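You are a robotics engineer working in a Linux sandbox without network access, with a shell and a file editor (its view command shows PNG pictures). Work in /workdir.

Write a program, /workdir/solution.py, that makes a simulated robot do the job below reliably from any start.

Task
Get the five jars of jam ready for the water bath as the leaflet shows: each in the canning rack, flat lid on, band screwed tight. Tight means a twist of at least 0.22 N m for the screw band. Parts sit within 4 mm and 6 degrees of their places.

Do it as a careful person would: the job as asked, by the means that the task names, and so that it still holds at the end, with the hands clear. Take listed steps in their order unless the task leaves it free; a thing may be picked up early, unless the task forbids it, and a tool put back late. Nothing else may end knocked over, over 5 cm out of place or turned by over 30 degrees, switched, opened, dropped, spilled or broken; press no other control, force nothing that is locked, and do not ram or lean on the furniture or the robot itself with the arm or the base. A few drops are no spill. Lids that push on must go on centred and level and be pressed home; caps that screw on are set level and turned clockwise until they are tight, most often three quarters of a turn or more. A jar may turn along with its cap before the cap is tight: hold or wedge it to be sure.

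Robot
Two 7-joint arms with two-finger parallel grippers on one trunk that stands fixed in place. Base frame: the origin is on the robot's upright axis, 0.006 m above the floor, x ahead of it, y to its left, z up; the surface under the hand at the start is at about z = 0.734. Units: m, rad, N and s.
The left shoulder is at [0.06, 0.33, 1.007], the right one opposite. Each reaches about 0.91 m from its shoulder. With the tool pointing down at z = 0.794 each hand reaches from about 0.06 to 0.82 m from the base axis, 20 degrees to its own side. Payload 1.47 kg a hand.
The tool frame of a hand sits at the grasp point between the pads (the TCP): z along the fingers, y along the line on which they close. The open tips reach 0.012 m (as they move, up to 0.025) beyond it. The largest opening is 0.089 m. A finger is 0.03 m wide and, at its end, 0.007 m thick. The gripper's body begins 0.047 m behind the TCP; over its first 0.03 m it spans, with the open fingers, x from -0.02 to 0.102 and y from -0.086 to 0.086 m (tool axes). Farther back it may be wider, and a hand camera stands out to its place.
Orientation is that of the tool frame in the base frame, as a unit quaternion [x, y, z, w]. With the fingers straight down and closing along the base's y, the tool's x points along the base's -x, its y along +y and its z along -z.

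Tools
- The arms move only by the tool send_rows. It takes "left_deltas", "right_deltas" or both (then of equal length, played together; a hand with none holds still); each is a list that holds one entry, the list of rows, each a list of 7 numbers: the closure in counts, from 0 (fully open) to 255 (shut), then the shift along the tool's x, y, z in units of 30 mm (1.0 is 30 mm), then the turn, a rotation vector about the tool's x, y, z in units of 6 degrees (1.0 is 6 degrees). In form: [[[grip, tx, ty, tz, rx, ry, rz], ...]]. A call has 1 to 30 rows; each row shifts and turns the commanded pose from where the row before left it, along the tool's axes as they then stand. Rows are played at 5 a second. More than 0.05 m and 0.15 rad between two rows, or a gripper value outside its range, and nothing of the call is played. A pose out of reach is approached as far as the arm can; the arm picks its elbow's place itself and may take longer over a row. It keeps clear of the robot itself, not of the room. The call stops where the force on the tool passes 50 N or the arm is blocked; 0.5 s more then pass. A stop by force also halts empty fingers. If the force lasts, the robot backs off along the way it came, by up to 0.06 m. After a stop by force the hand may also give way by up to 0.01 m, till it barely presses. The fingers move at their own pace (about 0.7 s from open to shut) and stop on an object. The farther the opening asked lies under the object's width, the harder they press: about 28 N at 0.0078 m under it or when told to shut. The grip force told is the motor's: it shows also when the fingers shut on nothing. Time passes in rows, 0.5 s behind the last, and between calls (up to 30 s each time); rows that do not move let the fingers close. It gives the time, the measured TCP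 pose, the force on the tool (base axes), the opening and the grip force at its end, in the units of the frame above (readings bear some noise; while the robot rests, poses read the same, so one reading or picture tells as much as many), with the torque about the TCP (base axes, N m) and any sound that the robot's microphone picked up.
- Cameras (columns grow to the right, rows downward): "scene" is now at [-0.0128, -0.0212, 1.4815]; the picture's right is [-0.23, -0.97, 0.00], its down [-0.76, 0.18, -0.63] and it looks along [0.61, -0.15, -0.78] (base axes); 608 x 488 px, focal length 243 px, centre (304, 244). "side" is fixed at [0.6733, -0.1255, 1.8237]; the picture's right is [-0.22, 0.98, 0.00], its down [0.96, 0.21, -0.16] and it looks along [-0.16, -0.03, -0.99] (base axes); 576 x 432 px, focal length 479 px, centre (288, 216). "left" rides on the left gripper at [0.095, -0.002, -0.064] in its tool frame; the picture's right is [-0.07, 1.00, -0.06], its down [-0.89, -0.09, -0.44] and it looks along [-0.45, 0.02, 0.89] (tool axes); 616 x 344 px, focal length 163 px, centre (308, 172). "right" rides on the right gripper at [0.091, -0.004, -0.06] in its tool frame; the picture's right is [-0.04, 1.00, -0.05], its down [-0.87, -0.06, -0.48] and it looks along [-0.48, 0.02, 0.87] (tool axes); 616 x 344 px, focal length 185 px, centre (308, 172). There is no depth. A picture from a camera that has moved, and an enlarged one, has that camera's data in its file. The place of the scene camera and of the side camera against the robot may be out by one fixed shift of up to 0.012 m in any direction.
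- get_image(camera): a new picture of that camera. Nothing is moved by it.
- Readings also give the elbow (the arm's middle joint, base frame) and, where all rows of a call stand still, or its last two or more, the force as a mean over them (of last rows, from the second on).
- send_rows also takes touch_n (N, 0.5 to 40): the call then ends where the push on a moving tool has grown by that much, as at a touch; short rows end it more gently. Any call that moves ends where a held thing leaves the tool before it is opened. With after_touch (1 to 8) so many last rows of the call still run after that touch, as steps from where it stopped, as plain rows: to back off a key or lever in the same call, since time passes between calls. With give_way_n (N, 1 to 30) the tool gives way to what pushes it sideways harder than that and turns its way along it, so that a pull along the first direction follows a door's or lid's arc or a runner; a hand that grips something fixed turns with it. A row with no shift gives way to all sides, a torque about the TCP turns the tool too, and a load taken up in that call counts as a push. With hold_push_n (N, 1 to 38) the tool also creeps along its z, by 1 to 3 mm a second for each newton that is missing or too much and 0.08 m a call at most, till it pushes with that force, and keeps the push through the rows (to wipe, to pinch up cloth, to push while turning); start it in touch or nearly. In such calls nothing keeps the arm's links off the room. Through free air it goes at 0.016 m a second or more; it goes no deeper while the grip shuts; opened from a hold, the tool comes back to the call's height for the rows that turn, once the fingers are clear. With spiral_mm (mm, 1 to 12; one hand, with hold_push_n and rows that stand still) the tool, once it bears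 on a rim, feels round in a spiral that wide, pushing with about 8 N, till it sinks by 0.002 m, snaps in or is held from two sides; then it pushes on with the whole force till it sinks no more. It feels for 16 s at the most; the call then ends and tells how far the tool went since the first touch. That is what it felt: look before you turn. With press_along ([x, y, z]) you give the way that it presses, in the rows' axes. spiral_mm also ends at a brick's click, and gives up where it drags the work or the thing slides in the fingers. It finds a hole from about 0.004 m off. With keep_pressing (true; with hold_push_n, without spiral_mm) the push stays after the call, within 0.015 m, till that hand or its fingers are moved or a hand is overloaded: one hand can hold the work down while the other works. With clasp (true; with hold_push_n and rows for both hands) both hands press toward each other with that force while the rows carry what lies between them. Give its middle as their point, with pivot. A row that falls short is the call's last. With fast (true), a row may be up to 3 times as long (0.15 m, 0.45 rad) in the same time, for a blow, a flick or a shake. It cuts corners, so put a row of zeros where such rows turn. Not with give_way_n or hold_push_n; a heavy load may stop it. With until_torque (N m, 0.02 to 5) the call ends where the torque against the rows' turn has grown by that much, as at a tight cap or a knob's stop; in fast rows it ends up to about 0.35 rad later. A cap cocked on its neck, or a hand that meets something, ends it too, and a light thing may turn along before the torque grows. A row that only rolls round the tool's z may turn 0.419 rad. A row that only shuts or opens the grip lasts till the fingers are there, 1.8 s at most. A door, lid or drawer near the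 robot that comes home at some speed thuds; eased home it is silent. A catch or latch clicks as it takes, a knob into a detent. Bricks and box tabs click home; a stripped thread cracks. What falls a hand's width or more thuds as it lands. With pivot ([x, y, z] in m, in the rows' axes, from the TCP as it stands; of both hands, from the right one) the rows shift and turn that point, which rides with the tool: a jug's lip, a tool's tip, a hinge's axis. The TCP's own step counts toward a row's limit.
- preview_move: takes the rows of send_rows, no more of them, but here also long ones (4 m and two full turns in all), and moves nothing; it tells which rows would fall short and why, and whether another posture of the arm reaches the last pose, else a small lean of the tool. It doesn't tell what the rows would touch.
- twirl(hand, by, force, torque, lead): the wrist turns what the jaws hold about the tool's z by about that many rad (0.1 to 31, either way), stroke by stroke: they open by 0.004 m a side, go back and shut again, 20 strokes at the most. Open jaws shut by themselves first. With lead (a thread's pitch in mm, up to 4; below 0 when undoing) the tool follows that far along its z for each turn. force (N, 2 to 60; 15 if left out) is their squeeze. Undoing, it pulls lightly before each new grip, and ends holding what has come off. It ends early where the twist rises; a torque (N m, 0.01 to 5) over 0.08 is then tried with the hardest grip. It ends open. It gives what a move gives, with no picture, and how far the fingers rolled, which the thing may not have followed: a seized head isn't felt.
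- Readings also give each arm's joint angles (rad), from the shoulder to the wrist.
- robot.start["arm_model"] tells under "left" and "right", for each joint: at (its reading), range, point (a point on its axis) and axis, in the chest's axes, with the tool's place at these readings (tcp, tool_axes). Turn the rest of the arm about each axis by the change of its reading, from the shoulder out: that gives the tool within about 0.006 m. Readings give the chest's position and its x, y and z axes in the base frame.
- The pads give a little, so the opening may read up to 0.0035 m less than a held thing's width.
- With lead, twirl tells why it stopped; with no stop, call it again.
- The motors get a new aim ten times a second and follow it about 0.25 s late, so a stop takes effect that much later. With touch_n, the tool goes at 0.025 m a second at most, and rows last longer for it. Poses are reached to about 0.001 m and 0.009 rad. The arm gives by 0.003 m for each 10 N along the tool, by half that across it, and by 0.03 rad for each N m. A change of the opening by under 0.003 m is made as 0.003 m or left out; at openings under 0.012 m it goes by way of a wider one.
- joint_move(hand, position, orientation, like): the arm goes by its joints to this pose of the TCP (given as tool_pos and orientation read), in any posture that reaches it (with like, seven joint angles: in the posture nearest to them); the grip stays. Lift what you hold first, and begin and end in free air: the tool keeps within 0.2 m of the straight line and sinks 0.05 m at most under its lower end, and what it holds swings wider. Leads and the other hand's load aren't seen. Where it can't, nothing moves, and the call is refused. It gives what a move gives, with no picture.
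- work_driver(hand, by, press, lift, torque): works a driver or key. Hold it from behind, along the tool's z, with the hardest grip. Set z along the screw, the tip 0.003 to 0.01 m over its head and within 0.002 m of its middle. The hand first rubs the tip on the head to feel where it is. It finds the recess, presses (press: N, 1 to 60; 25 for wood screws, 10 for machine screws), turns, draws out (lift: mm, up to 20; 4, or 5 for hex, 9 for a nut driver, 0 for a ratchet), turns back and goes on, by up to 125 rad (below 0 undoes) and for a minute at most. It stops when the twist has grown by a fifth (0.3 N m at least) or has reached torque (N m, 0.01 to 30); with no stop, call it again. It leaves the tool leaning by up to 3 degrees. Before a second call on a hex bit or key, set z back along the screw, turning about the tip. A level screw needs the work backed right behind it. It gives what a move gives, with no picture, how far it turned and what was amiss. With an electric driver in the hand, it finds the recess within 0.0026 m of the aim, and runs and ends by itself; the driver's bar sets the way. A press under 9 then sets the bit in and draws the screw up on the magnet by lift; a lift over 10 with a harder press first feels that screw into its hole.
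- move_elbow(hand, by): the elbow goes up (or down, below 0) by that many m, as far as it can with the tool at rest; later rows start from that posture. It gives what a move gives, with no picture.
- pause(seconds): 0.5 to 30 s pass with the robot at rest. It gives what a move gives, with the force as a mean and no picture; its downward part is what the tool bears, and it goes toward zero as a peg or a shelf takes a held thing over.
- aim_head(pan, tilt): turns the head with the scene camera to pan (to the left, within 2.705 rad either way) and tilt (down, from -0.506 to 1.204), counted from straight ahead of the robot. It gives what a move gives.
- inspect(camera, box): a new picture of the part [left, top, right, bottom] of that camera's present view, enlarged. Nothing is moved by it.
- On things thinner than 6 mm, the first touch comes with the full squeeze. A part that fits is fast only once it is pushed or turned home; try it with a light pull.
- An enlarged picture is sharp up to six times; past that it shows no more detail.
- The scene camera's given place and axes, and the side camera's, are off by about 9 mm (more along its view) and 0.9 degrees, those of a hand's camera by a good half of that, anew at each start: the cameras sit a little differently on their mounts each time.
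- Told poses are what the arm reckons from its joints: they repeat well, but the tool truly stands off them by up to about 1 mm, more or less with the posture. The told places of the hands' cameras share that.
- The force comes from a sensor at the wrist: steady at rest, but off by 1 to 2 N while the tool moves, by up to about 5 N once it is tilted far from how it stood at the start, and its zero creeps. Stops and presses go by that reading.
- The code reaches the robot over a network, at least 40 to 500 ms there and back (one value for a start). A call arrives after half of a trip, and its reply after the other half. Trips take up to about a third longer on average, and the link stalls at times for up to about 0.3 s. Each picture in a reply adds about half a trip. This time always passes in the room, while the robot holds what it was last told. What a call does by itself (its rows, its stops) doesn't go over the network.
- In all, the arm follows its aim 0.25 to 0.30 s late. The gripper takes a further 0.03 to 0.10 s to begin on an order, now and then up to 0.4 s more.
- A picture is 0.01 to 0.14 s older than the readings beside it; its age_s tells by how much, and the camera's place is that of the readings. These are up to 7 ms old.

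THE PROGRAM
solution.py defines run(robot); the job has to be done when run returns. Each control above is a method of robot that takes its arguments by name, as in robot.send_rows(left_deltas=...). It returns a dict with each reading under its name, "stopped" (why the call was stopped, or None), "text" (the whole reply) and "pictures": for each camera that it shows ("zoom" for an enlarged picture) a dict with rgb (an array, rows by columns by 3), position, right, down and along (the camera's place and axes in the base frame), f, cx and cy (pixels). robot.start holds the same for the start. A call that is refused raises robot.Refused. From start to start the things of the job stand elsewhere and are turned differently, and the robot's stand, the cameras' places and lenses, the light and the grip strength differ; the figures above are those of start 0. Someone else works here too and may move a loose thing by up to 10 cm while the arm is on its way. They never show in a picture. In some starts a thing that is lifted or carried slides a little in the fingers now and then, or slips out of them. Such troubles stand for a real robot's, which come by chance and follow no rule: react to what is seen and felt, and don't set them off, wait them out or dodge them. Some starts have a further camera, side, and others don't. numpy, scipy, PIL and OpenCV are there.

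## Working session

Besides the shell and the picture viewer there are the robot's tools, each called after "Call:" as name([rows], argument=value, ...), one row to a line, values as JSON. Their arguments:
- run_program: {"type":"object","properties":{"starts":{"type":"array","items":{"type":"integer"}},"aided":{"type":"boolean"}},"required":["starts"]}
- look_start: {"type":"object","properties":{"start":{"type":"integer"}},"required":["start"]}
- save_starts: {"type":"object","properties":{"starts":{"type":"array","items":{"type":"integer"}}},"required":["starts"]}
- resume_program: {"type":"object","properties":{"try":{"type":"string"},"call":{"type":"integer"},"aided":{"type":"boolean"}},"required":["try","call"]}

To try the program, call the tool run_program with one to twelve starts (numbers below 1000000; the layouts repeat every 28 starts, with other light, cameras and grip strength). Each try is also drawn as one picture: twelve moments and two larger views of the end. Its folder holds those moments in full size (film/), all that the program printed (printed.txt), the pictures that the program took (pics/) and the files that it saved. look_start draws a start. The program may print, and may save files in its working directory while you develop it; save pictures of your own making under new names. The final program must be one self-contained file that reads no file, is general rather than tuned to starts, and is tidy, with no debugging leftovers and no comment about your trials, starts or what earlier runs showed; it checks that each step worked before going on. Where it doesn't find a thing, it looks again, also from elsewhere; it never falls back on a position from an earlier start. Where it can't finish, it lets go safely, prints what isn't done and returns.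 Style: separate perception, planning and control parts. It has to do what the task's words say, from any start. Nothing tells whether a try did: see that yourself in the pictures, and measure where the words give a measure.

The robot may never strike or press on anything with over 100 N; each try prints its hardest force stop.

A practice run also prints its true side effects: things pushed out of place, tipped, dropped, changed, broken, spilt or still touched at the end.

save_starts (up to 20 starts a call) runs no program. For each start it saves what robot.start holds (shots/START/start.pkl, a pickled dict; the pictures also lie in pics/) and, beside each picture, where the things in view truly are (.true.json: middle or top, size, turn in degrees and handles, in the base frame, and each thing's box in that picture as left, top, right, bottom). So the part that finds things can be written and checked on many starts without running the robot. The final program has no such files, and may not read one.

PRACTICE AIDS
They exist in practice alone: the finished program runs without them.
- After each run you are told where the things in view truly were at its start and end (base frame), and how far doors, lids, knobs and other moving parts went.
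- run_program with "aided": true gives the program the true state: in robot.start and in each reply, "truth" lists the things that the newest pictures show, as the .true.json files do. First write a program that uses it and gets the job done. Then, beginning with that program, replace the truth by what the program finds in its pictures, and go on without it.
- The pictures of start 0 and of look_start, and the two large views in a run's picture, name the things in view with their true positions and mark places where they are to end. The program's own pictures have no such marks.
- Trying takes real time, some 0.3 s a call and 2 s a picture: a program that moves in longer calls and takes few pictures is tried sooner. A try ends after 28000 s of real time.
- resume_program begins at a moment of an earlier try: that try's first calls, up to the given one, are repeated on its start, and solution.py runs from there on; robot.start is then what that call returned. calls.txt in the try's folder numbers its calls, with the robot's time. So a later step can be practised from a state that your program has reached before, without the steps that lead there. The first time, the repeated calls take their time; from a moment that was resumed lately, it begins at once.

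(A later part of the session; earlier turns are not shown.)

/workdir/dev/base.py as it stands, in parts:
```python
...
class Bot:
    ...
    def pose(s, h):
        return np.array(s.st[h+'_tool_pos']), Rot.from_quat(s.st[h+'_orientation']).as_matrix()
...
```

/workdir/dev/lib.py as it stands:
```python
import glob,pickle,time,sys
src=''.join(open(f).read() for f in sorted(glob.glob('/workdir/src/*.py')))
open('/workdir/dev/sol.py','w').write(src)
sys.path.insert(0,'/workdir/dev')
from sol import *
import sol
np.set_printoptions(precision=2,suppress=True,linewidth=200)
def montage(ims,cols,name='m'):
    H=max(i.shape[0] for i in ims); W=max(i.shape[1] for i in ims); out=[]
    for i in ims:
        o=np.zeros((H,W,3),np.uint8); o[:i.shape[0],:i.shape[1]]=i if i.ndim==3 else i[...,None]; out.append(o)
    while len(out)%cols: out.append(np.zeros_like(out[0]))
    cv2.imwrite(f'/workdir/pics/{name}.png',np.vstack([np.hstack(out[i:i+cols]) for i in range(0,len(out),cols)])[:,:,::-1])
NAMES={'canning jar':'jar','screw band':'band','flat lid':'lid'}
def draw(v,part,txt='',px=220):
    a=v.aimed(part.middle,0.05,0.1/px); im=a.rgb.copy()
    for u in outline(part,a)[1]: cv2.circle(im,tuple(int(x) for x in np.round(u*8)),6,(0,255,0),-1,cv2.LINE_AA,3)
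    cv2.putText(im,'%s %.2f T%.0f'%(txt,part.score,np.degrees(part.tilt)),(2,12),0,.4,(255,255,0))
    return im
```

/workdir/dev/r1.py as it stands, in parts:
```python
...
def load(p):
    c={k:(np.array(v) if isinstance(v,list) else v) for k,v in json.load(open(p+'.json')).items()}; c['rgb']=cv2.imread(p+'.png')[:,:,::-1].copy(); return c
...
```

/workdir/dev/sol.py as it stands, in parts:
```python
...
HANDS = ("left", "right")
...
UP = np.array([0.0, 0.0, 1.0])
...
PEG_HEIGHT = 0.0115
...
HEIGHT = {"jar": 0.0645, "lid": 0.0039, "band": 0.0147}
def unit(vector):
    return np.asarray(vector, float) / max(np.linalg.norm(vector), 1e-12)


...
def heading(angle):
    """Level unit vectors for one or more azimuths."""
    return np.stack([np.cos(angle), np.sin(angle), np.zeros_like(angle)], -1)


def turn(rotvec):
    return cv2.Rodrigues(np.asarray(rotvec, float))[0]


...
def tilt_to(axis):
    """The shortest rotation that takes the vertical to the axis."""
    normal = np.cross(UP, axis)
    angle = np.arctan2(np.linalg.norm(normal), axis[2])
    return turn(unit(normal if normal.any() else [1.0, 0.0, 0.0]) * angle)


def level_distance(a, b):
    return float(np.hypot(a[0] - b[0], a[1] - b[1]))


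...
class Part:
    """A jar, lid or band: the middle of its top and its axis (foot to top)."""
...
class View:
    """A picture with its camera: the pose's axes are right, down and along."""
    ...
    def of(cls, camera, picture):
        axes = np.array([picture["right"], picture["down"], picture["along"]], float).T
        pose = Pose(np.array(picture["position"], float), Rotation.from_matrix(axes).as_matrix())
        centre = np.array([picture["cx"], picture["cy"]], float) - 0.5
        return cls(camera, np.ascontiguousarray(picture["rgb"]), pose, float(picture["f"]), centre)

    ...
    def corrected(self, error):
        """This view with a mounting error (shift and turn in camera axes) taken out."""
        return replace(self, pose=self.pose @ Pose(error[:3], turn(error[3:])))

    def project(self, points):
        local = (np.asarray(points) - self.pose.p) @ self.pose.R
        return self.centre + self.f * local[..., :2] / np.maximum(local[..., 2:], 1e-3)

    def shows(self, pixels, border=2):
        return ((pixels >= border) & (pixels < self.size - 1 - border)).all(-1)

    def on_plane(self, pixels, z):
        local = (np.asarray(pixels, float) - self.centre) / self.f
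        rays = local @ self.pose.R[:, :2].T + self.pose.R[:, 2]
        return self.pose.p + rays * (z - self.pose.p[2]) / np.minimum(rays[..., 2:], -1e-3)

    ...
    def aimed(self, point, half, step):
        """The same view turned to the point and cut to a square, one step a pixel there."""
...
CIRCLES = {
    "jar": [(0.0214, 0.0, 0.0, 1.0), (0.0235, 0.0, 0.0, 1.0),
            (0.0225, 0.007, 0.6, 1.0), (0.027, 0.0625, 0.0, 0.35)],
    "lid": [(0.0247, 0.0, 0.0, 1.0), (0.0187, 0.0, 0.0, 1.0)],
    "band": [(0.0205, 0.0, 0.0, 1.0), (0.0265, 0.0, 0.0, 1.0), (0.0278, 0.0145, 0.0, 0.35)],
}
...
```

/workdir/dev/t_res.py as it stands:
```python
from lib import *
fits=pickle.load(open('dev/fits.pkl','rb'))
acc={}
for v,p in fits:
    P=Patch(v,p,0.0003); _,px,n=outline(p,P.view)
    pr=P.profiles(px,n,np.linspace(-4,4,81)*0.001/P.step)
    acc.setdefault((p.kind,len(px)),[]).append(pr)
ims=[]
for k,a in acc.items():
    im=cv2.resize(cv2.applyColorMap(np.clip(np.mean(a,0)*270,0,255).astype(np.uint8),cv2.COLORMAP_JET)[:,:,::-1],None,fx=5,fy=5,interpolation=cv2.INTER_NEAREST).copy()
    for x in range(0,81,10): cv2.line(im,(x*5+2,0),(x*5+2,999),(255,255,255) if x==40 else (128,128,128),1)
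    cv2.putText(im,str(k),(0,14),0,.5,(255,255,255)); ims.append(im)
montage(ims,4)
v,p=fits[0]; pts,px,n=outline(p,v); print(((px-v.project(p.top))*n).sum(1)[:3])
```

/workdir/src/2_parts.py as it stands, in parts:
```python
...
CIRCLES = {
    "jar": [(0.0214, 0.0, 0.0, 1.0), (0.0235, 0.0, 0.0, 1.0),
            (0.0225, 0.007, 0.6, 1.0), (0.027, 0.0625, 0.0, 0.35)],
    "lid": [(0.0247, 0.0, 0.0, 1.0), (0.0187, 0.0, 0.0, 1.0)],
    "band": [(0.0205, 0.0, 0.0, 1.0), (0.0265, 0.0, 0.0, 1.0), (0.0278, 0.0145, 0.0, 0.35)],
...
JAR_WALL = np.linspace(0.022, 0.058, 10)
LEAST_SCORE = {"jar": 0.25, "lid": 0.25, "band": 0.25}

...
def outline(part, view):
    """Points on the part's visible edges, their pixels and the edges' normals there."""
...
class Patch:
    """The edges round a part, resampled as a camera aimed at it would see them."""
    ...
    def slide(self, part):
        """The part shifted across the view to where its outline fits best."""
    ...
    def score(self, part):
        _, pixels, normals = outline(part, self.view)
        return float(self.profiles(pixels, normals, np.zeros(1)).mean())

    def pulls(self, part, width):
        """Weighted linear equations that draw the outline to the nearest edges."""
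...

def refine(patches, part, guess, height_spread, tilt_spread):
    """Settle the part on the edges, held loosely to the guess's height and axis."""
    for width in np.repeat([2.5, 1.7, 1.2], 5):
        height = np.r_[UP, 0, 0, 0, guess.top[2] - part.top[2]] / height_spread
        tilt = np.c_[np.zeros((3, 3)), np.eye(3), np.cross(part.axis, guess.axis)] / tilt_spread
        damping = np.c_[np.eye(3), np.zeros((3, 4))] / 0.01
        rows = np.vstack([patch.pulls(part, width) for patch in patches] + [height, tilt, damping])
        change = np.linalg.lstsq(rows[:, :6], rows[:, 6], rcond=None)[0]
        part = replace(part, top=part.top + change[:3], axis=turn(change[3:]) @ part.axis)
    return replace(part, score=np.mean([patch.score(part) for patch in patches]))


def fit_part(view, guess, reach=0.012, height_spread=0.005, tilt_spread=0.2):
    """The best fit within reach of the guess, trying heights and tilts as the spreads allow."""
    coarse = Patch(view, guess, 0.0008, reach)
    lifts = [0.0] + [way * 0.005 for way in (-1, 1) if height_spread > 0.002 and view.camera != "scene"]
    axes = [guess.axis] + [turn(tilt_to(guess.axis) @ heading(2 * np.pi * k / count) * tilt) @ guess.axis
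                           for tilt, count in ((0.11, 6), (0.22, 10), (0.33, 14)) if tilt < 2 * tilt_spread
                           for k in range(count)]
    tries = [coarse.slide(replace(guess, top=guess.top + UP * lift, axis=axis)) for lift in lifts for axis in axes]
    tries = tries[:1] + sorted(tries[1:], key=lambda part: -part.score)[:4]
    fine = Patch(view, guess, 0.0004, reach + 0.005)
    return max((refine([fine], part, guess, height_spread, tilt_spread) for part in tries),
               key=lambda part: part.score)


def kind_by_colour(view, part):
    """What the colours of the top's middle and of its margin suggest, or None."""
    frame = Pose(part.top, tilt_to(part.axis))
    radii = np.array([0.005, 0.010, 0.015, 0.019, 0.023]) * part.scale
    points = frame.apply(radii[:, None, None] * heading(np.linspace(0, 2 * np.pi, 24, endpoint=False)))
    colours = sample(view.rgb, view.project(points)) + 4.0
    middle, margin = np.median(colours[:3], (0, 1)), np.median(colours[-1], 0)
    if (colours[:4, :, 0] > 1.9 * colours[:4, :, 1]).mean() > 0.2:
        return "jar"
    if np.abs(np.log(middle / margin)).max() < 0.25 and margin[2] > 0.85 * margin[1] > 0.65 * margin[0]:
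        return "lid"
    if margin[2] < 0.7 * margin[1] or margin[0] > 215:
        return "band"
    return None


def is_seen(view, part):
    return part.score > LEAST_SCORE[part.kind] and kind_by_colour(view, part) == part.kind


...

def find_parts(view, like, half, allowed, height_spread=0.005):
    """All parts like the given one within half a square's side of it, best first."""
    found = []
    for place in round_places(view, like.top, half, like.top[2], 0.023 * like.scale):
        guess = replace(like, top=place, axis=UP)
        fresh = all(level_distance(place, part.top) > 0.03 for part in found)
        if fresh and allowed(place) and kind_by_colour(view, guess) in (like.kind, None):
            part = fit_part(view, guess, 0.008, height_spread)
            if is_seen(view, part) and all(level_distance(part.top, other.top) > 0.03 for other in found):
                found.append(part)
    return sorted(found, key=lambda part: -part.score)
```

View /workdir/pics/m.png

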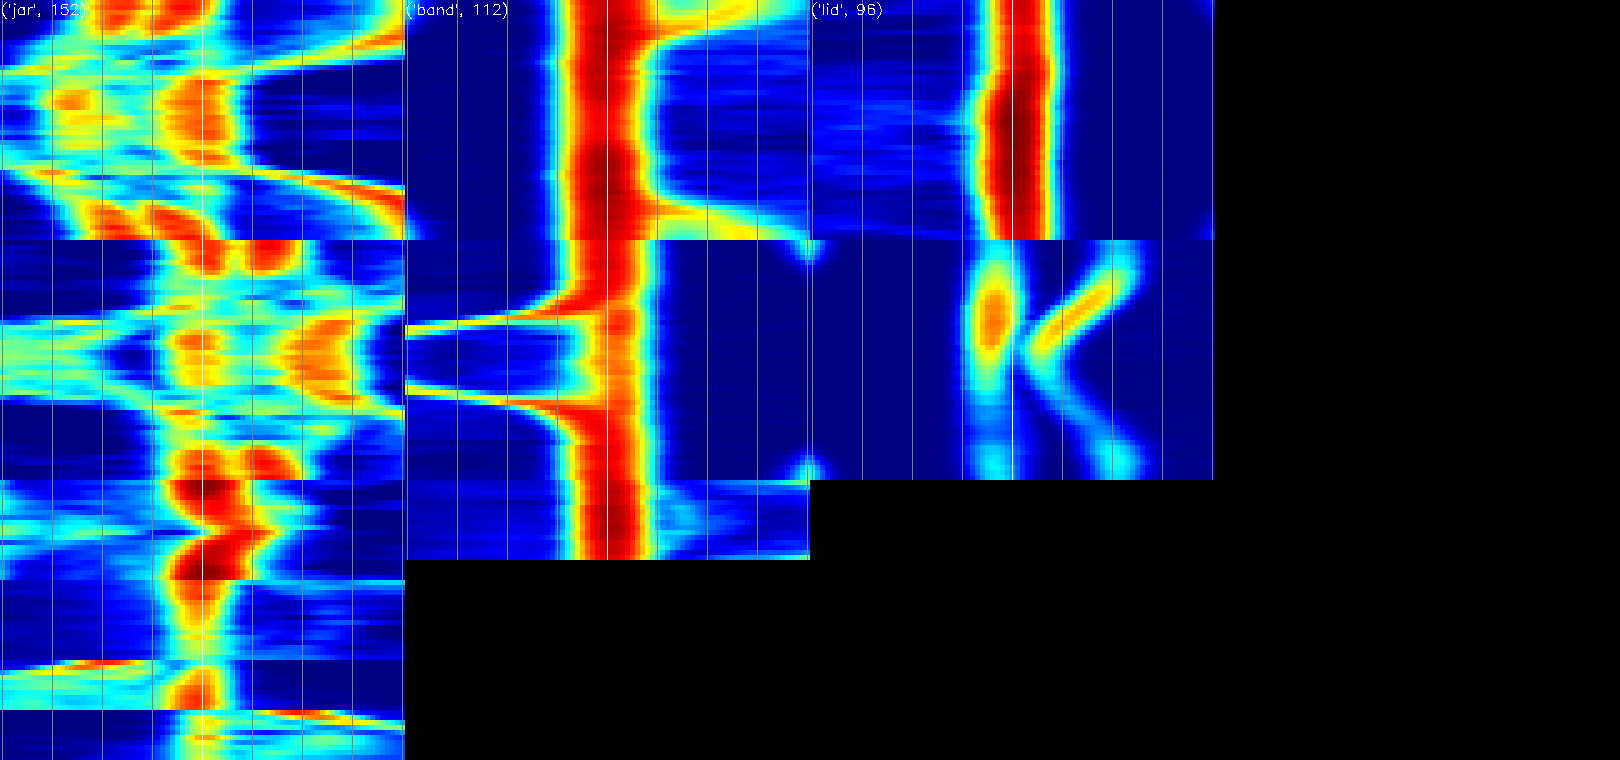

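```bash
cd /workdir && python - <<'E'
s=open('/workdir/src/2_parts.py').read()
s=s.replace('''    "jar": [(0.0214, 0.0, 0.0, 1.0), (0.0235, 0.0, 0.0, 1.0),
            (0.0225, 0.007, 0.6, 1.0), (0.027, 0.0625, 0.0, 0.35)],
    "lid": [(0.0247, 0.0, 0.0, 1.0), (0.0187, 0.0, 0.0, 1.0)],''','''    "jar": [(0.0216, 0.0, 0.0, 0.35), (0.0237, 0.0, 0.0, 1.0), (0.0222, 0.0, 0.75, 1.0),
            (0.0216, 0.006, 0.45, 1.0), (0.0271, 0.0628, 0.0, 0.4)],
    "lid": [(0.0247, 0.0, 0.0, 1.0), (0.0192, 0.0, 0.0, 0.5)],''')
s=s.replace('''    tries = tries[:1] + sorted(tries[1:], key=lambda part: -part.score)[:4]
    fine = Patch(view, guess, 0.0004, reach + 0.005)
    return max((refine([fine], part, guess, height_spread, tilt_spread) for part in tries),
               key=lambda part: part.score)''','''    for patch, count in ((coarse, 8), (Patch(view, guess, 0.0004, reach + 0.005), 3)):
        tries.sort(key=lambda part: -part.score)
        tries = [refine([patch], part, guess, height_spread, tilt_spread) for part in tries[:count]]
    return max(tries, key=lambda part: part.score)''')
s=s.replace('np.repeat([2.5, 1.7, 1.2], 5)','np.repeat([2.5, 1.7, 1.2], 4)')
open('/workdir/src/2_parts.py','w').write(s)
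E
python dev/t_fit.py; python dev/t_res.py
cat > dev/t_survey.py <<'E'
from lib import *
cal=pickle.load(open('dev/cal.pkl','rb'))
E={}
for f,(rack,m) in cal.items():
    L=pickle.load(open(f,'rb'))
    for i,l in enumerate(L):
        if l['tag']!='tile': continue
        v=View.of(l['cam'],l['pic']).corrected(m[l['cam']])
        for n,k in NAMES.items():
            z=rack.table+(0.004 if k!='lid' else 0.008+PEG_HEIGHT*rack.scale)+HEIGHT[k]*rack.scale
            c=v.on_plane(v.size/2,z); t0=time.time()
            P=find_parts(v,Part(k,c,UP,rack.scale),0.36,lambda p:level_distance(p,rack.centre)>0.12*rack.scale); dt=time.time()-t0
            ts=[t for t in l['truth'] if t['name']==n and v.shows(v.project(t['centre']),25) and abs(np.array(t['centre'])-c).max()<0.33]
            for p in P:
                t=min([t for t in L[0]['truth'] if t['name']==n],key=lambda t:level_distance(t['centre'],p.middle))
                if level_distance(t['centre'],p.middle)>0.02: print(f,i,k,'FALSE',p.top,p.score)
                else: E.setdefault(k,[]).append(np.r_[(p.middle-t['centre'])*1000,np.degrees(p.tilt)-t['tilt'],p.score,dt])
            for t in ts:
                if not any(level_distance(t['centre'],p.middle)<0.02 for p in P): print(f,i,k,'MISS',t['centre'],t['tilt'])
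for k,e in E.items(): print(k,len(e),'mean',np.mean(e,0),'sd',np.std(e,0),'max',np.abs(e).max(0),'minscore',np.min(e,0)[4])
E
python dev/t_survey.py
```

```text
runs/012_start0/log.pkl 9 jar 10 [ 2.21 -1.44 -1.72 -4.84  0.55  0.28] jar
runs/012_start0/log.pkl 23 lid 0 [ 1.72  5.69  6.98 13.92  0.49  0.16] lid
runs/012_start0/log.pkl 24 lid 0 [ 1.08  6.28  6.7  13.98  0.47  0.17] lid
runs/012_start9/log.pkl 22 lid 0 [ 4.36 -5.51  7.32 15.69  0.5   0.16] lid
runs/013_start31/log.pkl 32 lid 0 [ 2.57 -5.59  7.11 13.64  0.51  0.16] lid
runs/013_start31/log.pkl 33 lid 0 [ 5.16 -3.15  4.55 16.2   0.49  0.16] lid
runs/013_start39/log.pkl 21 jar 10 [ 1.74 -3.29 -2.26 -1.26  0.61  0.25] jar
runs/013_start43/log.pkl 19 jar 14 [ 4.75  3.57 -4.8  -1.58  0.48  0.28] jar
runs/013_start43/log.pkl 20 jar 9 [ 2.44 -0.03 -2.55 -1.05  0.63  0.28] jar
jar 35 mean [ 0.51 -0.21 -0.15  0.13  0.69  0.27] sd [1.24 1.01 1.27 1.15 0.07 0.02] minscore 0.48472435955981147
band 35 mean [ 0.17 -0.1  -0.21  0.4   0.85  0.19] sd [0.63 0.54 0.39 0.43 0.07 0.01] minscore 0.7071583933010803
lid 14 mean [ 1.2  -0.37  2.83  5.39  0.69  0.17] sd [1.63 3.2  2.85 6.96 0.15 0.01] minscore 0.4683525266055208
[-64.49 -62.22 -60.18]
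runs/012_start0/log.pkl 2 lid FALSE [ 0.21 -0.41  0.76] 0.9882698481373833
runs/012_start0/log.pkl 2 lid FALSE [ 0.22 -0.35  0.76] 0.9836703695227946
runs/012_start0/log.pkl 2 lid FALSE [ 0.17 -0.58  0.76] 0.9780583124751572
runs/012_start0/log.pkl 2 lid FALSE [ 0.83 -0.35  0.76] 0.3968155201293774
runs/012_start0/log.pkl 2 lid FALSE [ 0.79 -0.24  0.76] 0.3663298009572639
runs/012_start0/log.pkl 2 lid FALSE [ 0.19 -0.52  0.76] 0.34578538285911
runs/012_start0/log.pkl 2 lid FALSE [ 0.83 -0.25  0.76] 0.330873409674506
runs/012_start0/log.pkl 2 lid FALSE [ 0.81 -0.4   0.76] 0.3255323323843586
runs/012_start0/log.pkl 2 lid FALSE [ 0.32 -0.61  0.76] 0.2710486470445807
runs/012_start0/log.pkl 2 lid FALSE [ 0.8  -0.31  0.76] 0.25009051424504536
runs/012_start0/log.pkl 3 jar FALSE [0.55 0.1  0.8 ] 0.32942682129854944
runs/012_start0/log.pkl 3 jar FALSE [0.67 0.09 0.8 ] 0.2902682727127227
runs/012_start0/log.pkl 3 jar FALSE [0.58 0.   0.8 ] 0.27032303392371787
runs/012_start0/log.pkl 3 lid FALSE [0.28 0.38 0.76] 0.9516798352799678
runs/012_start0/log.pkl 3 lid FALSE [ 0.16 -0.11  0.76] 0.9354098655147678
runs/012_start0/log.pkl 3 lid FALSE [0.74 0.05 0.76] 0.8450558776657007
runs/012_start0/log.pkl 3 lid FALSE [ 0.82 -0.2   0.76] 0.44271157665590666
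runs/012_start0/log.pkl 3 lid FALSE [0.61 0.44 0.76] 0.3119213014125525
runs/012_start0/log.pkl 3 lid FALSE [ 0.77 -0.04  0.76] 0.28925610207100416
runs/012_start0/log.pkl 3 lid FALSE [0.55 0.44 0.76] 0.28707076484859567
runs/012_start0/log.pkl 3 lid FALSE [0.69 0.24 0.76] 0.2559680887170519
runs/012_start5/log.pkl 2 lid FALSE [ 0.75 -0.25  0.77] 0.41708299844027885
runs/012_start5/log.pkl 2 lid FALSE [ 0.76 -0.14  0.77] 0.38986671954981195
runs/012_start5/log.pkl 2 lid FALSE [ 0.72 -0.31  0.77] 0.32153075712969037
runs/012_start5/log.pkl 2 lid FALSE [ 0.82 -0.23  0.77] 0.30085836873904026
runs/012_start5/log.pkl 2 lid FALSE [ 0.27 -0.07  0.77] 0.2986597731523823
runs/012_start5/log.pkl 2 lid FALSE [ 0.2  -0.42  0.77] 0.2527168475771935
runs/012_start5/log.pkl 3 jar FALSE [0.5  0.17 0.82] 0.2806488043954495
runs/012_start5/log.pkl 3 jar FALSE [0.39 0.09 0.82] 0.27625615823925165
runs/012_start5/log.pkl 3 jar FALSE [0.62 0.08 0.82] 0.25204255377715096
runs/012_start5/log.pkl 3 lid FALSE [0.24 0.41 0.77] 0.9635641518630772
runs/012_start5/log.pkl 3 lid FALSE [ 0.16 -0.05  0.77] 0.9402937525187526
runs/012_start5/log.pkl 3 lid FALSE [ 0.33 -0.09  0.77] 0.6592732783542945
runs/012_start5/log.pkl 3 lid FALSE [ 0.76 -0.1   0.77] 0.38426999299768744
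runs/012_start5/log.pkl 3 lid FALSE [ 0.81 -0.01  0.77] 0.38216243861062593
runs/012_start5/log.pkl 3 lid FALSE [0.72 0.05 0.77] 0.3807420103451819
runs/012_start5/log.pkl 3 lid FALSE [0.62 0.52 0.77] 0.27773687907977995
runs/012_start9/log.pkl 2 lid FALSE [ 0.21 -0.47  0.76] 0.9782820618142161
runs/012_start9/log.pkl 2 lid FALSE [0.25 0.03 0.76] 0.7568991557725171
runs/012_start9/log.pkl 2 lid FALSE [ 0.89 -0.12  0.76] 0.49225648314038967
runs/012_start9/log.pkl 2 lid FALSE [ 0.71 -0.14  0.76] 0.4918610017319216
runs/012_start9/log.pkl 2 lid FALSE [ 0.8  -0.1   0.76] 0.49012137451105686
runs/012_start9/log.pkl 2 lid FALSE [ 0.69 -0.09  0.76] 0.46778415745043705
runs/012_start9/log.pkl 2 lid FALSE [0.69 0.03 0.76] 0.39531659151965926
runs/012_start9/log.pkl 2 lid FALSE [ 0.67 -0.15  0.76] 0.2612752208993684
runs/012_start9/log.pkl 3 lid FALSE [0.23 0.52 0.76] 0.9890749677378644
runs/012_start9/log.pkl 3 lid FALSE [0.82 0.14 0.76] 0.4521753376182547
runs/012_start9/log.pkl 3 lid FALSE [0.89 0.02 0.76] 0.3887412093919928
runs/012_start9/log.pkl 3 lid FALSE [0.69 0.06 0.76] 0.3879646357384255
runs/012_start9/log.pkl 3 lid FALSE [0.74 0.15 0.76] 0.32974496528496816
runs/012_start9/log.pkl 3 lid FALSE [0.69 0.01 0.76] 0.3294930642237442
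runs/012_start9/log.pkl 3 lid FALSE [0.75 0.21 0.76] 0.2938578369823382
runs/012_start9/log.pkl 3 lid FALSE [0.49 0.63 0.76] 0.2780604872543438
runs/012_start9/log.pkl 3 lid FALSE [0.65 0.21 0.76] 0.2617255974037532
runs/013_start31/log.pkl 2 lid FALSE [ 0.22 -0.53  0.76] 0.9868460263686504
runs/013_start31/log.pkl 2 lid FALSE [ 0.22 -0.05  0.76] 0.9349671620935004
runs/013_start31/log.pkl 2 lid FALSE [ 0.69 -0.48  0.76] 0.8730448058634739
runs/013_start31/log.pkl 2 lid FALSE [ 0.37 -0.05  0.76] 0.6592398761037375
runs/013_start31/log.pkl 2 lid FALSE [ 0.8  -0.24  0.76] 0.5045995647999054
runs/013_start31/log.pkl 2 lid FALSE [ 0.82 -0.2   0.76] 0.503116194145336
runs/013_start31/log.pkl 2 lid FALSE [ 0.77 -0.2   0.76] 0.38155046386754715
runs/013_start31/log.pkl 2 lid FALSE [ 0.76 -0.05  0.76] 0.3692983860857953
runs/013_start31/log.pkl 2 lid FALSE [ 0.81 -0.06  0.77] 0.36077182823148146
runs/013_start31/log.pkl 2 lid FALSE [ 0.77 -0.11  0.76] 0.3405817000061725
runs/013_start31/log.pkl 2 lid FALSE [ 0.78 -0.27  0.76] 0.33205056581369274
runs/013_start31/log.pkl 2 lid FALSE [ 0.8  -0.11  0.76] 0.30583932283867526
runs/013_start31/log.pkl 3 jar FALSE [0.48 0.17 0.81] 0.30861187347141833
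runs/013_start31/log.pkl 3 jar FALSE [0.48 0.11 0.81] 0.28787034146545987
runs/013_start31/log.pkl 3 jar FALSE [0.68 0.18 0.81] 0.28464778863972867
runs/013_start31/log.pkl 3 lid FALSE [0.21 0.42 0.76] 0.9833728810971206
runs/013_start31/log.pkl 3 lid FALSE [ 0.22 -0.05  0.76] 0.9458285993061882
runs/013_start31/log.pkl 3 lid FALSE [0.71 0.24 0.76] 0.8766555009243179
runs/013_start31/log.pkl 3 lid FALSE [0.71 0.29 0.76] 0.8739278819983406
runs/013_start31/log.pkl 3 lid FALSE [0.7  0.11 0.76] 0.7794073294458213
runs/013_start31/log.pkl 3 lid FALSE [ 0.76 -0.08  0.76] 0.4022117060351345
runs/013_start31/log.pkl 3 lid FALSE [ 0.8  -0.06  0.76] 0.357540861413132
runs/013_start31/log.pkl 3 lid FALSE [0.55 0.56 0.77] 0.3228071836180202
runs/013_start31/log.pkl 3 lid FALSE [0.76 0.1  0.76] 0.3198434532989603
runs/013_start31/log.pkl 3 lid FALSE [ 0.77 -0.04  0.76] 0.2931618305401604
runs/013_start39/log.pkl 2 lid FALSE [ 0.2  -0.32  0.77] 0.9855654686755368
runs/013_start39/log.pkl 2 lid FALSE [ 0.2  -0.42  0.77] 0.9724622023200649
runs/013_start39/log.pkl 2 lid FALSE [0.19 0.04 0.77] 0.9368540186189664
runs/013_start39/log.pkl 2 lid FALSE [ 0.73 -0.34  0.77] 0.8407766248876365
runs/013_start39/log.pkl 2 lid FALSE [ 0.47 -0.36  0.77] 0.8113993048343793
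runs/013_start39/log.pkl 2 lid FALSE [ 0.82 -0.06  0.77] 0.4829639655444947
runs/013_start39/log.pkl 2 lid FALSE [0.82 0.01 0.77] 0.41178891416744334
runs/013_start39/log.pkl 2 lid FALSE [0.78 0.08 0.77] 0.3587176312250195
runs/013_start39/log.pkl 2 lid FALSE [ 0.78 -0.14  0.77] 0.33947975016679344
runs/013_start39/log.pkl 3 jar FALSE [0.7  0.33 0.82] 0.34626873083249243
runs/013_start39/log.pkl 3 jar FALSE [0.45 0.18 0.82] 0.283004051874144
runs/013_start39/log.pkl 3 lid FALSE [0.2  0.5  0.77] 0.977242189502119
runs/013_start39/log.pkl 3 lid FALSE [0.2  0.04 0.77] 0.9286099051880387
runs/013_start39/log.pkl 3 lid FALSE [0.68 0.38 0.77] 0.8735046959278231
runs/013_start39/log.pkl 3 lid FALSE [0.69 0.28 0.77] 0.8695872212268385
runs/013_start39/log.pkl 3 lid FALSE [0.76 0.18 0.77] 0.417787704081324
runs/013_start39/log.pkl 3 lid FALSE [0.77 0.04 0.77] 0.3758224053044966
runs/013_start39/log.pkl 3 lid FALSE [0.77 0.22 0.77] 0.3577345530154727
runs/013_start39/log.pkl 3 lid FALSE [0.78 0.08 0.77] 0.32312212569409005
runs/013_start39/log.pkl 3 lid FALSE [0.33 0.12 0.77] 0.27833450780211005
runs/013_start39/log.pkl 3 lid FALSE [0.55 0.64 0.77] 0.27421826081695144
runs/013_start41/log.pkl 2 lid FALSE [ 0.16 -0.61  0.76] 0.961916314544291
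runs/013_start41/log.pkl 2 lid FALSE [ 0.76 -0.8   0.76] 0.9181195854881086
runs/013_start41/log.pkl 2 lid FALSE [ 0.65 -0.58  0.76] 0.8610807706734537
runs/013_start41/log.pkl 2 lid FALSE [ 0.37 -0.49  0.76] 0.7455686571421966
runs/013_start41/log.pkl 2 lid FALSE [ 0.36 -0.56  0.76] 0.692664334818135
runs/013_start41/log.pkl 2 lid FALSE [ 0.77 -0.71  0.76] 0.6662877394725945
runs/013_start41/log.pkl 2 lid FALSE [ 0.74 -0.21  0.76] 0.5779051161415835
runs/013_start41/log.pkl 2 lid FALSE [ 0.8  -0.36  0.76] 0.42142443100178684
runs/013_start41/log.pkl 2 lid FALSE [ 0.79 -0.25  0.76] 0.3430871145161675
runs/013_start41/log.pkl 2 lid FALSE [ 0.78 -0.42  0.76] 0.32489866455379807
runs/013_start41/log.pkl 2 lid FALSE [ 0.77 -0.33  0.76] 0.30814870999057353
runs/013_start41/log.pkl 2 lid FALSE [ 0.76 -0.28  0.76] 0.2860183246859303
runs/013_start41/log.pkl 2 lid FALSE [ 0.39 -0.41  0.76] 0.28468779294542823
runs/013_start41/log.pkl 3 jar FALSE [0.57 0.12 0.81] 0.28346427298462784
runs/013_start41/log.pkl 3 jar FALSE [0.64 0.05 0.8 ] 0.2501304629609837
runs/013_start41/log.pkl 3 lid FALSE [ 0.16 -0.13  0.76] 0.9493234108509468
runs/013_start41/log.pkl 3 lid FALSE [ 0.72 -0.05  0.76] 0.8239419574165798
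runs/013_start41/log.pkl 3 lid FALSE [0.74 0.01 0.76] 0.49788357670139444
runs/013_start41/log.pkl 3 lid FALSE [ 0.81 -0.2   0.76] 0.44243099921060325
runs/013_start41/log.pkl 3 lid FALSE [ 0.74 -0.09  0.76] 0.4100306782411746
runs/013_start41/log.pkl 3 lid FALSE [ 0.28 -0.16  0.76] 0.3521032309320963
runs/013_start41/log.pkl 3 lid FALSE [0.75 0.1  0.76] 0.33795354859336413
runs/013_start43/log.pkl 2 lid FALSE [ 0.2  -0.31  0.77] 0.9874489316827368
runs/013_start43/log.pkl 2 lid FALSE [ 0.21 -0.43  0.77] 0.9742010709208689
runs/013_start43/log.pkl 2 lid FALSE [0.18 0.03 0.77] 0.9373595381326416
runs/013_start43/log.pkl 2 lid FALSE [0.39 0.06 0.77] 0.6837618913083365
runs/013_start43/log.pkl 3 jar FALSE [0.71 0.35 0.82] 0.29400474920875924
runs/013_start43/log.pkl 3 jar FALSE [0.56 0.36 0.82] 0.2583257594728833
runs/013_start43/log.pkl 3 lid FALSE [0.21 0.04 0.77] 0.9342298492960389
runs/013_start43/log.pkl 3 lid FALSE [0.7  0.5  0.77] 0.8774145323617804
runs/013_start43/log.pkl 3 lid FALSE [0.49 0.63 0.77] 0.824310627927719
runs/013_start43/log.pkl 3 lid FALSE [0.73 0.42 0.77] 0.7961038097236435
runs/013_start43/log.pkl 3 lid FALSE [0.21 0.5  0.77] 0.7863103041342655
runs/013_start43/log.pkl 3 lid FALSE [0.39 0.05 0.77] 0.7048966495051934
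runs/013_start43/log.pkl 3 lid FALSE [0.76 0.32 0.77] 0.563473491389238
runs/013_start43/log.pkl 3 lid FALSE [0.81 0.06 0.77] 0.37906636406466443
runs/013_start43/log.pkl 3 lid FALSE [0.59 0.64 0.77] 0.358172157661625
runs/013_start43/log.pkl 3 lid FALSE [0.34 0.14 0.77] 0.3253983893047303
band 35 mean [ 0.2  -0.02 -0.56  2.17  0.79  1.07] sd [2.47 2.19 3.6  2.46 0.07 0.3 ] max [4.51 5.89 5.86 7.51 0.93 1.73] minscore 0.6714497644484528
lid 35 mean [-2.59  1.99  0.87 10.82  0.66  2.31] sd [1.   1.42 1.18 3.06 0.03 0.18] max [ 4.19  5.63  3.04 16.49  0.72  2.53] minscore 0.6011583379753335
jar 37 mean [ 1.08  0.56 -2.66  6.81  0.58  2.07] sd [3.9  1.33 5.01 6.21 0.07 0.33] max [12.76  5.02 10.43 25.47  0.73  2.64] minscore 0.326032225045376
```

```bash
cd /workdir && python - <<'E'
s=open('/workdir/src/2_parts.py').read()
s=s.replace('''    "lid": [(0.0247, 0.0, 0.0, 1.0), (0.0192, 0.0, 0.0, 0.5)],''','''    "lid": [(0.0247, 0.0, 0.0, 1.0)],''')
a=s.index('def refine('); b=s.index('def kind_by_colour')
s=s[:a]+'''def refine(patch, part, guess, spread, widths):
    """Settle the part on the edges, held to the guess's height and axis by their spreads."""
    for width in np.repeat(widths, 4):
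        height = np.r_[UP, 0, 0, 0, guess.top[2] - part.top[2]] / spread[0]
        tilt = np.c_[np.zeros((3, 3)), np.eye(3), np.cross(part.axis, guess.axis)] / spread[1]
        damping = np.c_[np.diag([100, 100, 100, 10, 10, 10]), np.zeros(6)]
        rows = np.vstack([patch.pulls(part, width), height, tilt, damping])
        change = np.linalg.lstsq(rows[:, :6], rows[:, 6], rcond=None)[0]
        part = replace(part, top=part.top + change[:3], axis=turn(change[3:]) @ part.axis)
    return replace(part, score=patch.score(part))


def tilted(part, tilt, count, depth=0.0):
    """The part tilted to several sides, about a point at that depth under its top."""
    sides = heading(2 * np.pi * np.arange(count) / count) @ tilt_to(part.axis).T
    axes = [turn(side * tilt) @ part.axis for side in sides]
    return [replace(part, top=part.top + depth * (axis - part.axis), axis=axis) for axis in axes]


def best_of(parts, count):
    return sorted(parts, key=lambda part: -part.score)[:count]


def fit_part(view, guess, reach=0.012, spread=(0.005, 0.2)):
    """The best fit within reach of the guess, trying heights and tilts as their spreads allow."""
    close = view.camera != "scene"
    coarse, fine = Patch(view, guess, 0.0008, reach), Patch(view, guess, 0.0004, reach + 0.005)
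    tries = [guess] + [part for tilt, count in ((0.11, 6), (0.22, 10), (0.33, 14)) if tilt < 2 * spread[1]
                       for part in tilted(guess, tilt, count)]
    lifts = (0.0, -0.005, 0.005) if close and spread[0] > 0.002 else (0.0,)
    tries = [coarse.slide(replace(part, top=part.top + UP * lift)) for part in tries for lift in lifts]
    best, = best_of([refine(fine, part, guess, spread, [2.0, 1.2]) for part in tries[:1] + best_of(tries[1:], 5)], 1)
    for _ in range(4 if close else 0):
        ray = unit(best.top - view.pose.p)
        tries = [replace(best, top=best.top + ray * shift) for shift in (-0.006, -0.003, 0.0, 0.003, 0.006)]
        tries += tilted(best, 0.07, 4) + tilted(best, 0.04, 4, best.height)
        before, (best,) = best, best_of([refine(fine, part, guess, spread, [1.7, 1.1]) for part in tries], 1)
        if best.score < before.score + 0.01:
            break
    return best


'''+s[b:]
s=s.replace('''    return part.score > LEAST_SCORE[part.kind] and kind_by_colour(view, part) == part.kind''','''    return (part.score > LEAST_SCORE[part.kind] and part.tilt < 0.6
            and view.shows(outline(part, view)[1]).mean() > 0.8 and kind_by_colour(view, part) == part.kind)''')
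s=s.replace('{"jar": 0.25, "lid": 0.25, "band": 0.25}','{"jar": 0.38, "lid": 0.5, "band": 0.4}')
s=s.replace('def find_parts(view, like, half, allowed, height_spread=0.005):','def find_parts(view, like, half, allowed):').replace('part = fit_part(view, guess, 0.008, height_spread)','part = fit_part(view, guess, 0.008)').replace('return sorted(found, key=lambda part: -part.score)','return best_of(found, len(found))')
open('/workdir/src/2_parts.py','w').write(s)
E
python dev/t_fit.py; python dev/t_survey.py | tail -40
```

```text
runs/012_start0/log.pkl 9 jar 10 [-2.54  2.45  2.41 -3.68  0.57  0.32] jar
jar 35 mean [ 0.06 -0.    0.67  0.25  0.71  0.3 ] sd [0.94 0.61 0.69 0.78 0.06 0.03] minscore 0.5637191226141107
band 35 mean [ 0.17 -0.1  -0.21  0.4   0.85  0.21] sd [0.63 0.54 0.39 0.44 0.07 0.01] minscore 0.7075873896324731
lid 14 mean [ 0.38 -0.12  0.75  0.39  0.91  0.17] sd [0.38 0.48 0.51 0.23 0.02 0.01] minscore 0.8824795137471292
runs/012_start5/log.pkl 2 lid FALSE [ 0.86 -0.3   0.77] 0.5601881477978101
runs/012_start9/log.pkl 2 lid FALSE [ 0.8  -0.11  0.76] 0.6117354494616
runs/012_start9/log.pkl 2 lid FALSE [ 0.69 -0.09  0.76] 0.5782527115153194
runs/013_start41/log.pkl 2 lid FALSE [ 0.76 -0.8   0.76] 0.9220418619956999
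band 35 mean [ 0.46  0.03 -0.55  1.19  0.8   0.69] sd [2.4  2.16 3.53 1.58 0.06 0.19] max [4.13 5.64 5.7  4.83 0.93 1.11] minscore 0.6925559327954733
lid 35 mean [0.33 0.06 0.23 1.29 0.92 1.42] sd [0.76 1.4  1.14 0.37 0.01 0.12] max [1.92 3.52 2.24 2.35 0.93 1.57] minscore 0.8912492788626132
jar 35 mean [ 2.07  0.68 -3.45  5.35  0.59  1.37] sd [2.86 0.92 4.45 5.88 0.05 0.22] max [ 6.31  3.13 10.23 26.39  0.68  1.69] minscore 0.4738215605979043
```

```bash
cd /workdir && cat > dev/t.py <<'E'
from lib import *
cal=pickle.load(open('dev/cal.pkl','rb'))
fits=pickle.load(open('dev/fits.pkl','rb'))
ims=[draw(*fits[0],px=440)]
v,p=fits[0]; ims.append(v.aimed(p.middle,0.05,0.1/440).rgb)
for f,(rack,m) in list(cal.items())[3:]:
    L=pickle.load(open(f,'rb'))
    for l in [l for l in L if l['tag']=='canning jar' and l['cam']=='scene'][:3]:
        v=View.of(l['cam'],l['pic']).corrected(m[l['cam']])
        t=min([t for t in l['truth'] if t['name']==l['tag']],key=lambda t:np.linalg.norm(v.project(t['centre'])-v.size/2))
        p=fit_part(v,Part('jar',np.r_[t['centre'][:2],rack.table+.004+.0645*rack.scale],UP,rack.scale))
        ims.append(draw(v,p,str(t['tilt']),440))
montage(ims[:12],4)
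E
python dev/t.py
```

```text
(no output)
```

View /workdir/pics/m.png

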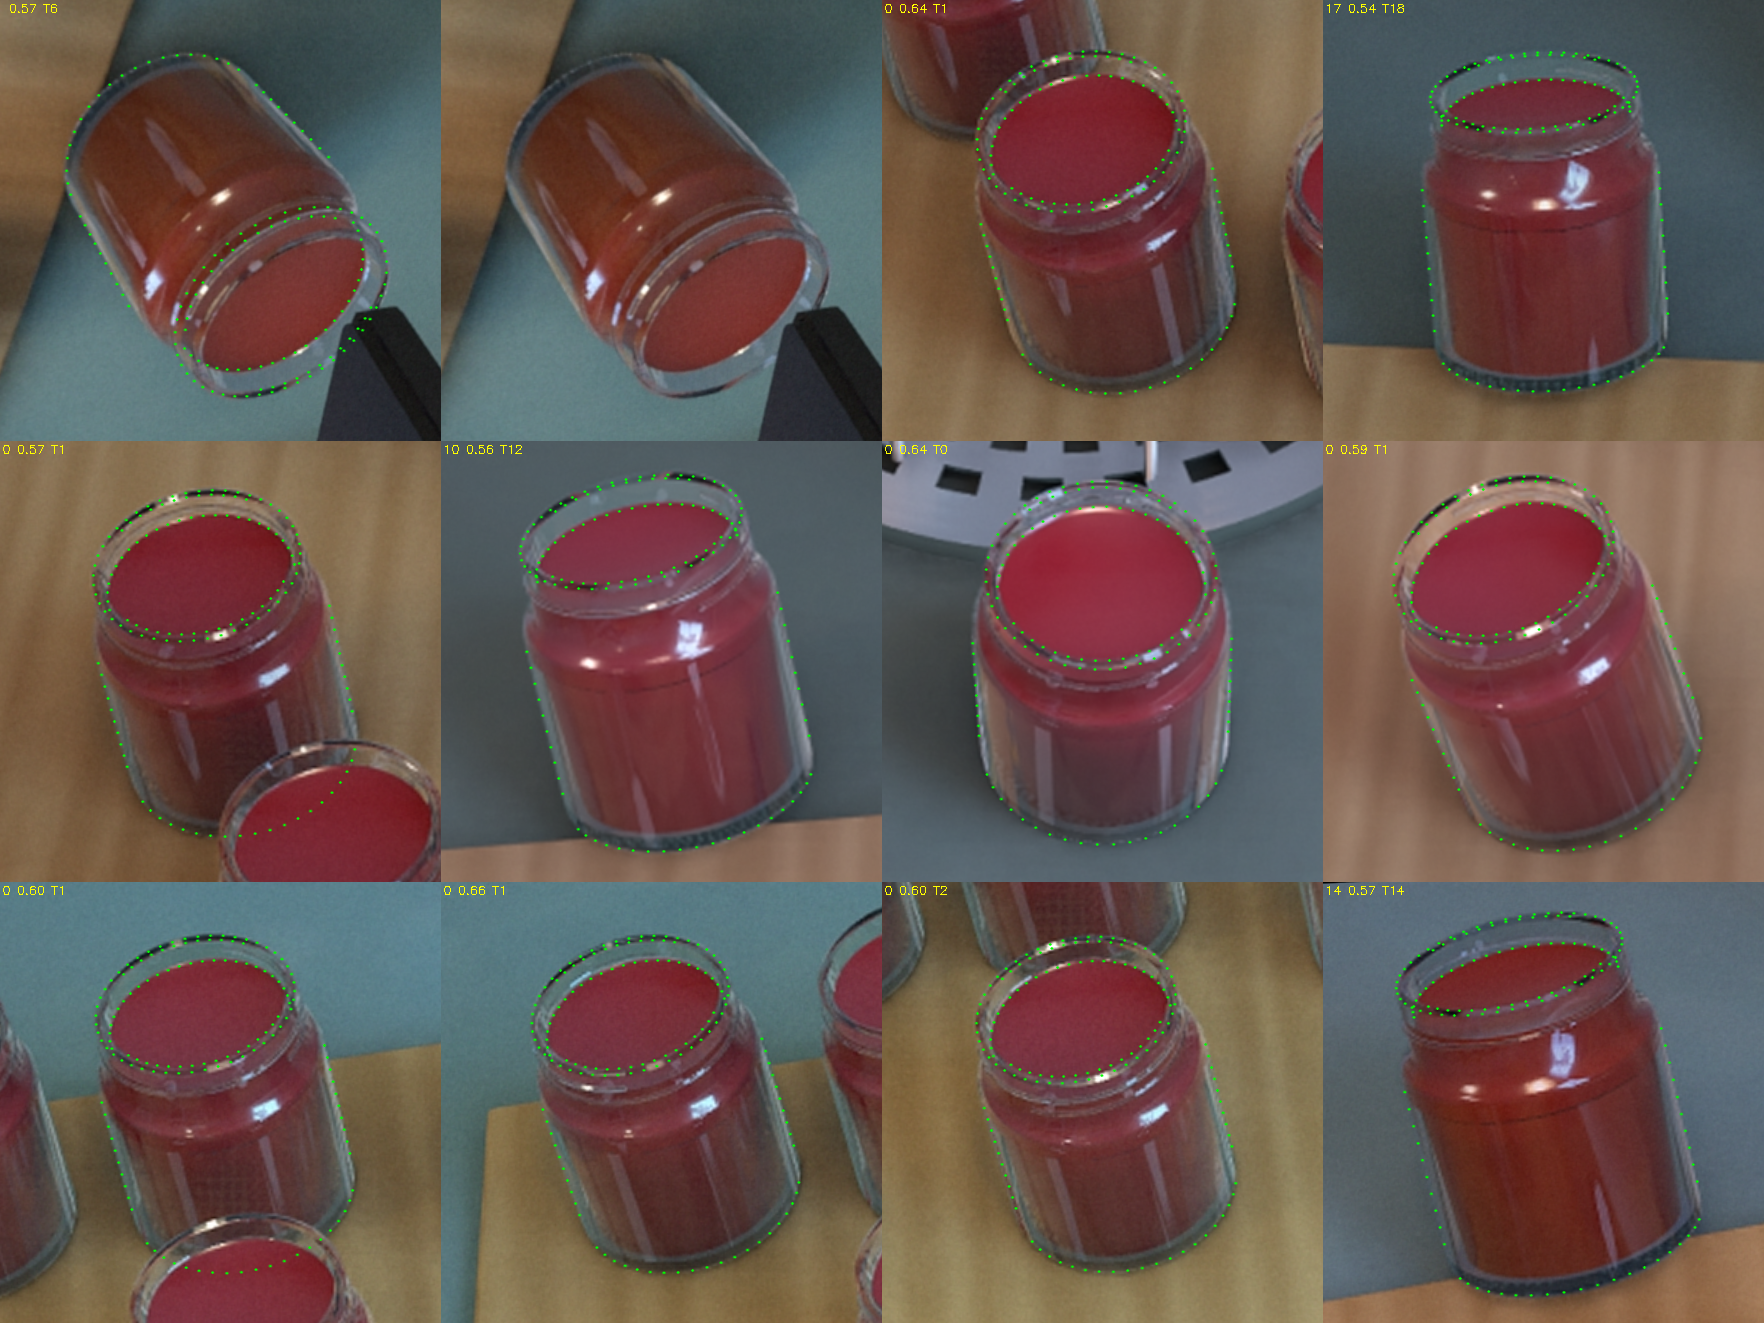

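```bash
cd /workdir && cat > dev/t.py <<'E'
from lib import *
fits=[(v,p) for v,p in pickle.load(open('dev/fits.pkl','rb'))[1:] if p.kind=='jar']
cal=pickle.load(open('dev/cal.pkl','rb')); sf=[]
for f,(rack,m) in list(cal.items())[3:]:
    L=pickle.load(open(f,'rb'))
    for l in [l for l in L if l['tag']=='canning jar' and l['cam']=='scene']:
        v=View.of(l['cam'],l['pic']).corrected(m[l['cam']])
        t=min([t for t in l['truth'] if t['name']==l['tag']],key=lambda t:np.linalg.norm(v.project(t['centre'])-v.size/2))
        sf.append((v,fit_part(v,Part('jar',np.r_[t['centre'][:2],rack.table+.004+.0645*rack.scale],UP,rack.scale))))
ds=np.arange(0.002,0.022,0.0007)
print('   ',ds*1000)
for F in (fits,sf):
    P=[Patch(v,p,0.0004) for v,p in F]
    sol.JAR_WALL=np.zeros(0)
    for r in (0.0245,0.0255):
        row=[]
        for d in ds:
            sol.CIRCLES['jar']=[(r,d,0,0.35)]
            row.append(np.mean([a.score(p) for a,(v,p) in zip(P,F)]))
        print(r,np.array(row))
d=pickle.load(open('shots/0/start.pkl','rb'))
np.set_printoptions(precision=4)
for h in HANDS:
    m=d['arm_model'][h]; print(h,m if h=='left' else [(j['at'],j['range'],j['axis']) for j in m['joints']])
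print(d.keys())
E
python dev/t.py
```

```text
    [ 2.   2.7  3.4  4.1  4.8  5.5  6.2  6.9  7.6  8.3  9.   9.7 10.4 11.1 11.8 12.5 13.2 13.9 14.6 15.3 16.  16.7 17.4 18.1 18.8 19.5 20.2 20.9 21.6]
0.0245 [0.42 0.47 0.43 0.45 0.45 0.44 0.45 0.48 0.46 0.41 0.32 0.24 0.18 0.14 0.12 0.11 0.11 0.11 0.1  0.08 0.07 0.07 0.06 0.07 0.11 0.2  0.3  0.37 0.4 ]
0.0255 [0.44 0.46 0.46 0.46 0.47 0.44 0.39 0.29 0.2  0.14 0.12 0.12 0.12 0.12 0.1  0.09 0.08 0.07 0.07 0.09 0.15 0.23 0.34 0.44 0.48 0.45 0.37 0.29 0.25]
0.0245 [0.2  0.3  0.33 0.37 0.4  0.4  0.53 0.55 0.46 0.35 0.3  0.26 0.2  0.11 0.08 0.1  0.15 0.14 0.13 0.14 0.13 0.11 0.09 0.06 0.12 0.3  0.4  0.36 0.28]
0.0255 [0.3  0.34 0.37 0.43 0.49 0.51 0.48 0.38 0.29 0.24 0.19 0.13 0.09 0.09 0.11 0.13 0.13 0.12 0.12 0.13 0.13 0.08 0.07 0.26 0.42 0.43 0.32 0.21 0.14]
left {'at': [0.47839, 0.13055, 0.21433, 1.63188, -0.02845, 1.3823, -2.44521], 'range': [[-3.05433, 3.05433], [-2.02458, 2.05949], [-3.05433, 3.05433], [-0.05236, 3.15905], [-3.05433, 3.05433], [-1.65806, 3.10669], [-3.05433, 3.05433]], 'point': [[0.06, 0.33, 0.0], [0.06, 0.33, 0.0], [0.0938, 0.3124, 0.2905], [0.1339, 0.2791, 0.2838], [0.4045, 0.0557, 0.2958], [0.4045, 0.0557, 0.2958], [0.4628, 0.007, 0.1988]], 'axis': [[0.0, 0.0, -1.0], [0.4604, 0.8877, 0.0], [-0.1155, 0.0599, -0.9915], [0.6371, 0.7703, -0.0277], [-0.7536, 0.63, 0.1874], [0.6414, 0.7672, 0.0002], [-0.0001, -0.0002, 1.0]], 'slides': [False, False, False, False, False, False, False], 'tcp': [0.4628, 0.007, 0.049], 'tool_axes': [[-1.0, -0.0001, -0.0001], [-0.0001, 1.0, 0.0002], [0.0001, 0.0002, -1.0]]}Traceback (most recent call last):
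  File "/workdir/dev/t.py", line 24, in <module>
    m=d['arm_model'][h]; print(h,m if h=='left' else [(j['at'],j['range'],j['axis']) for j in m['joints']])
                                                                                              ~^^^^^^^^^^
KeyError: 'joints'
```

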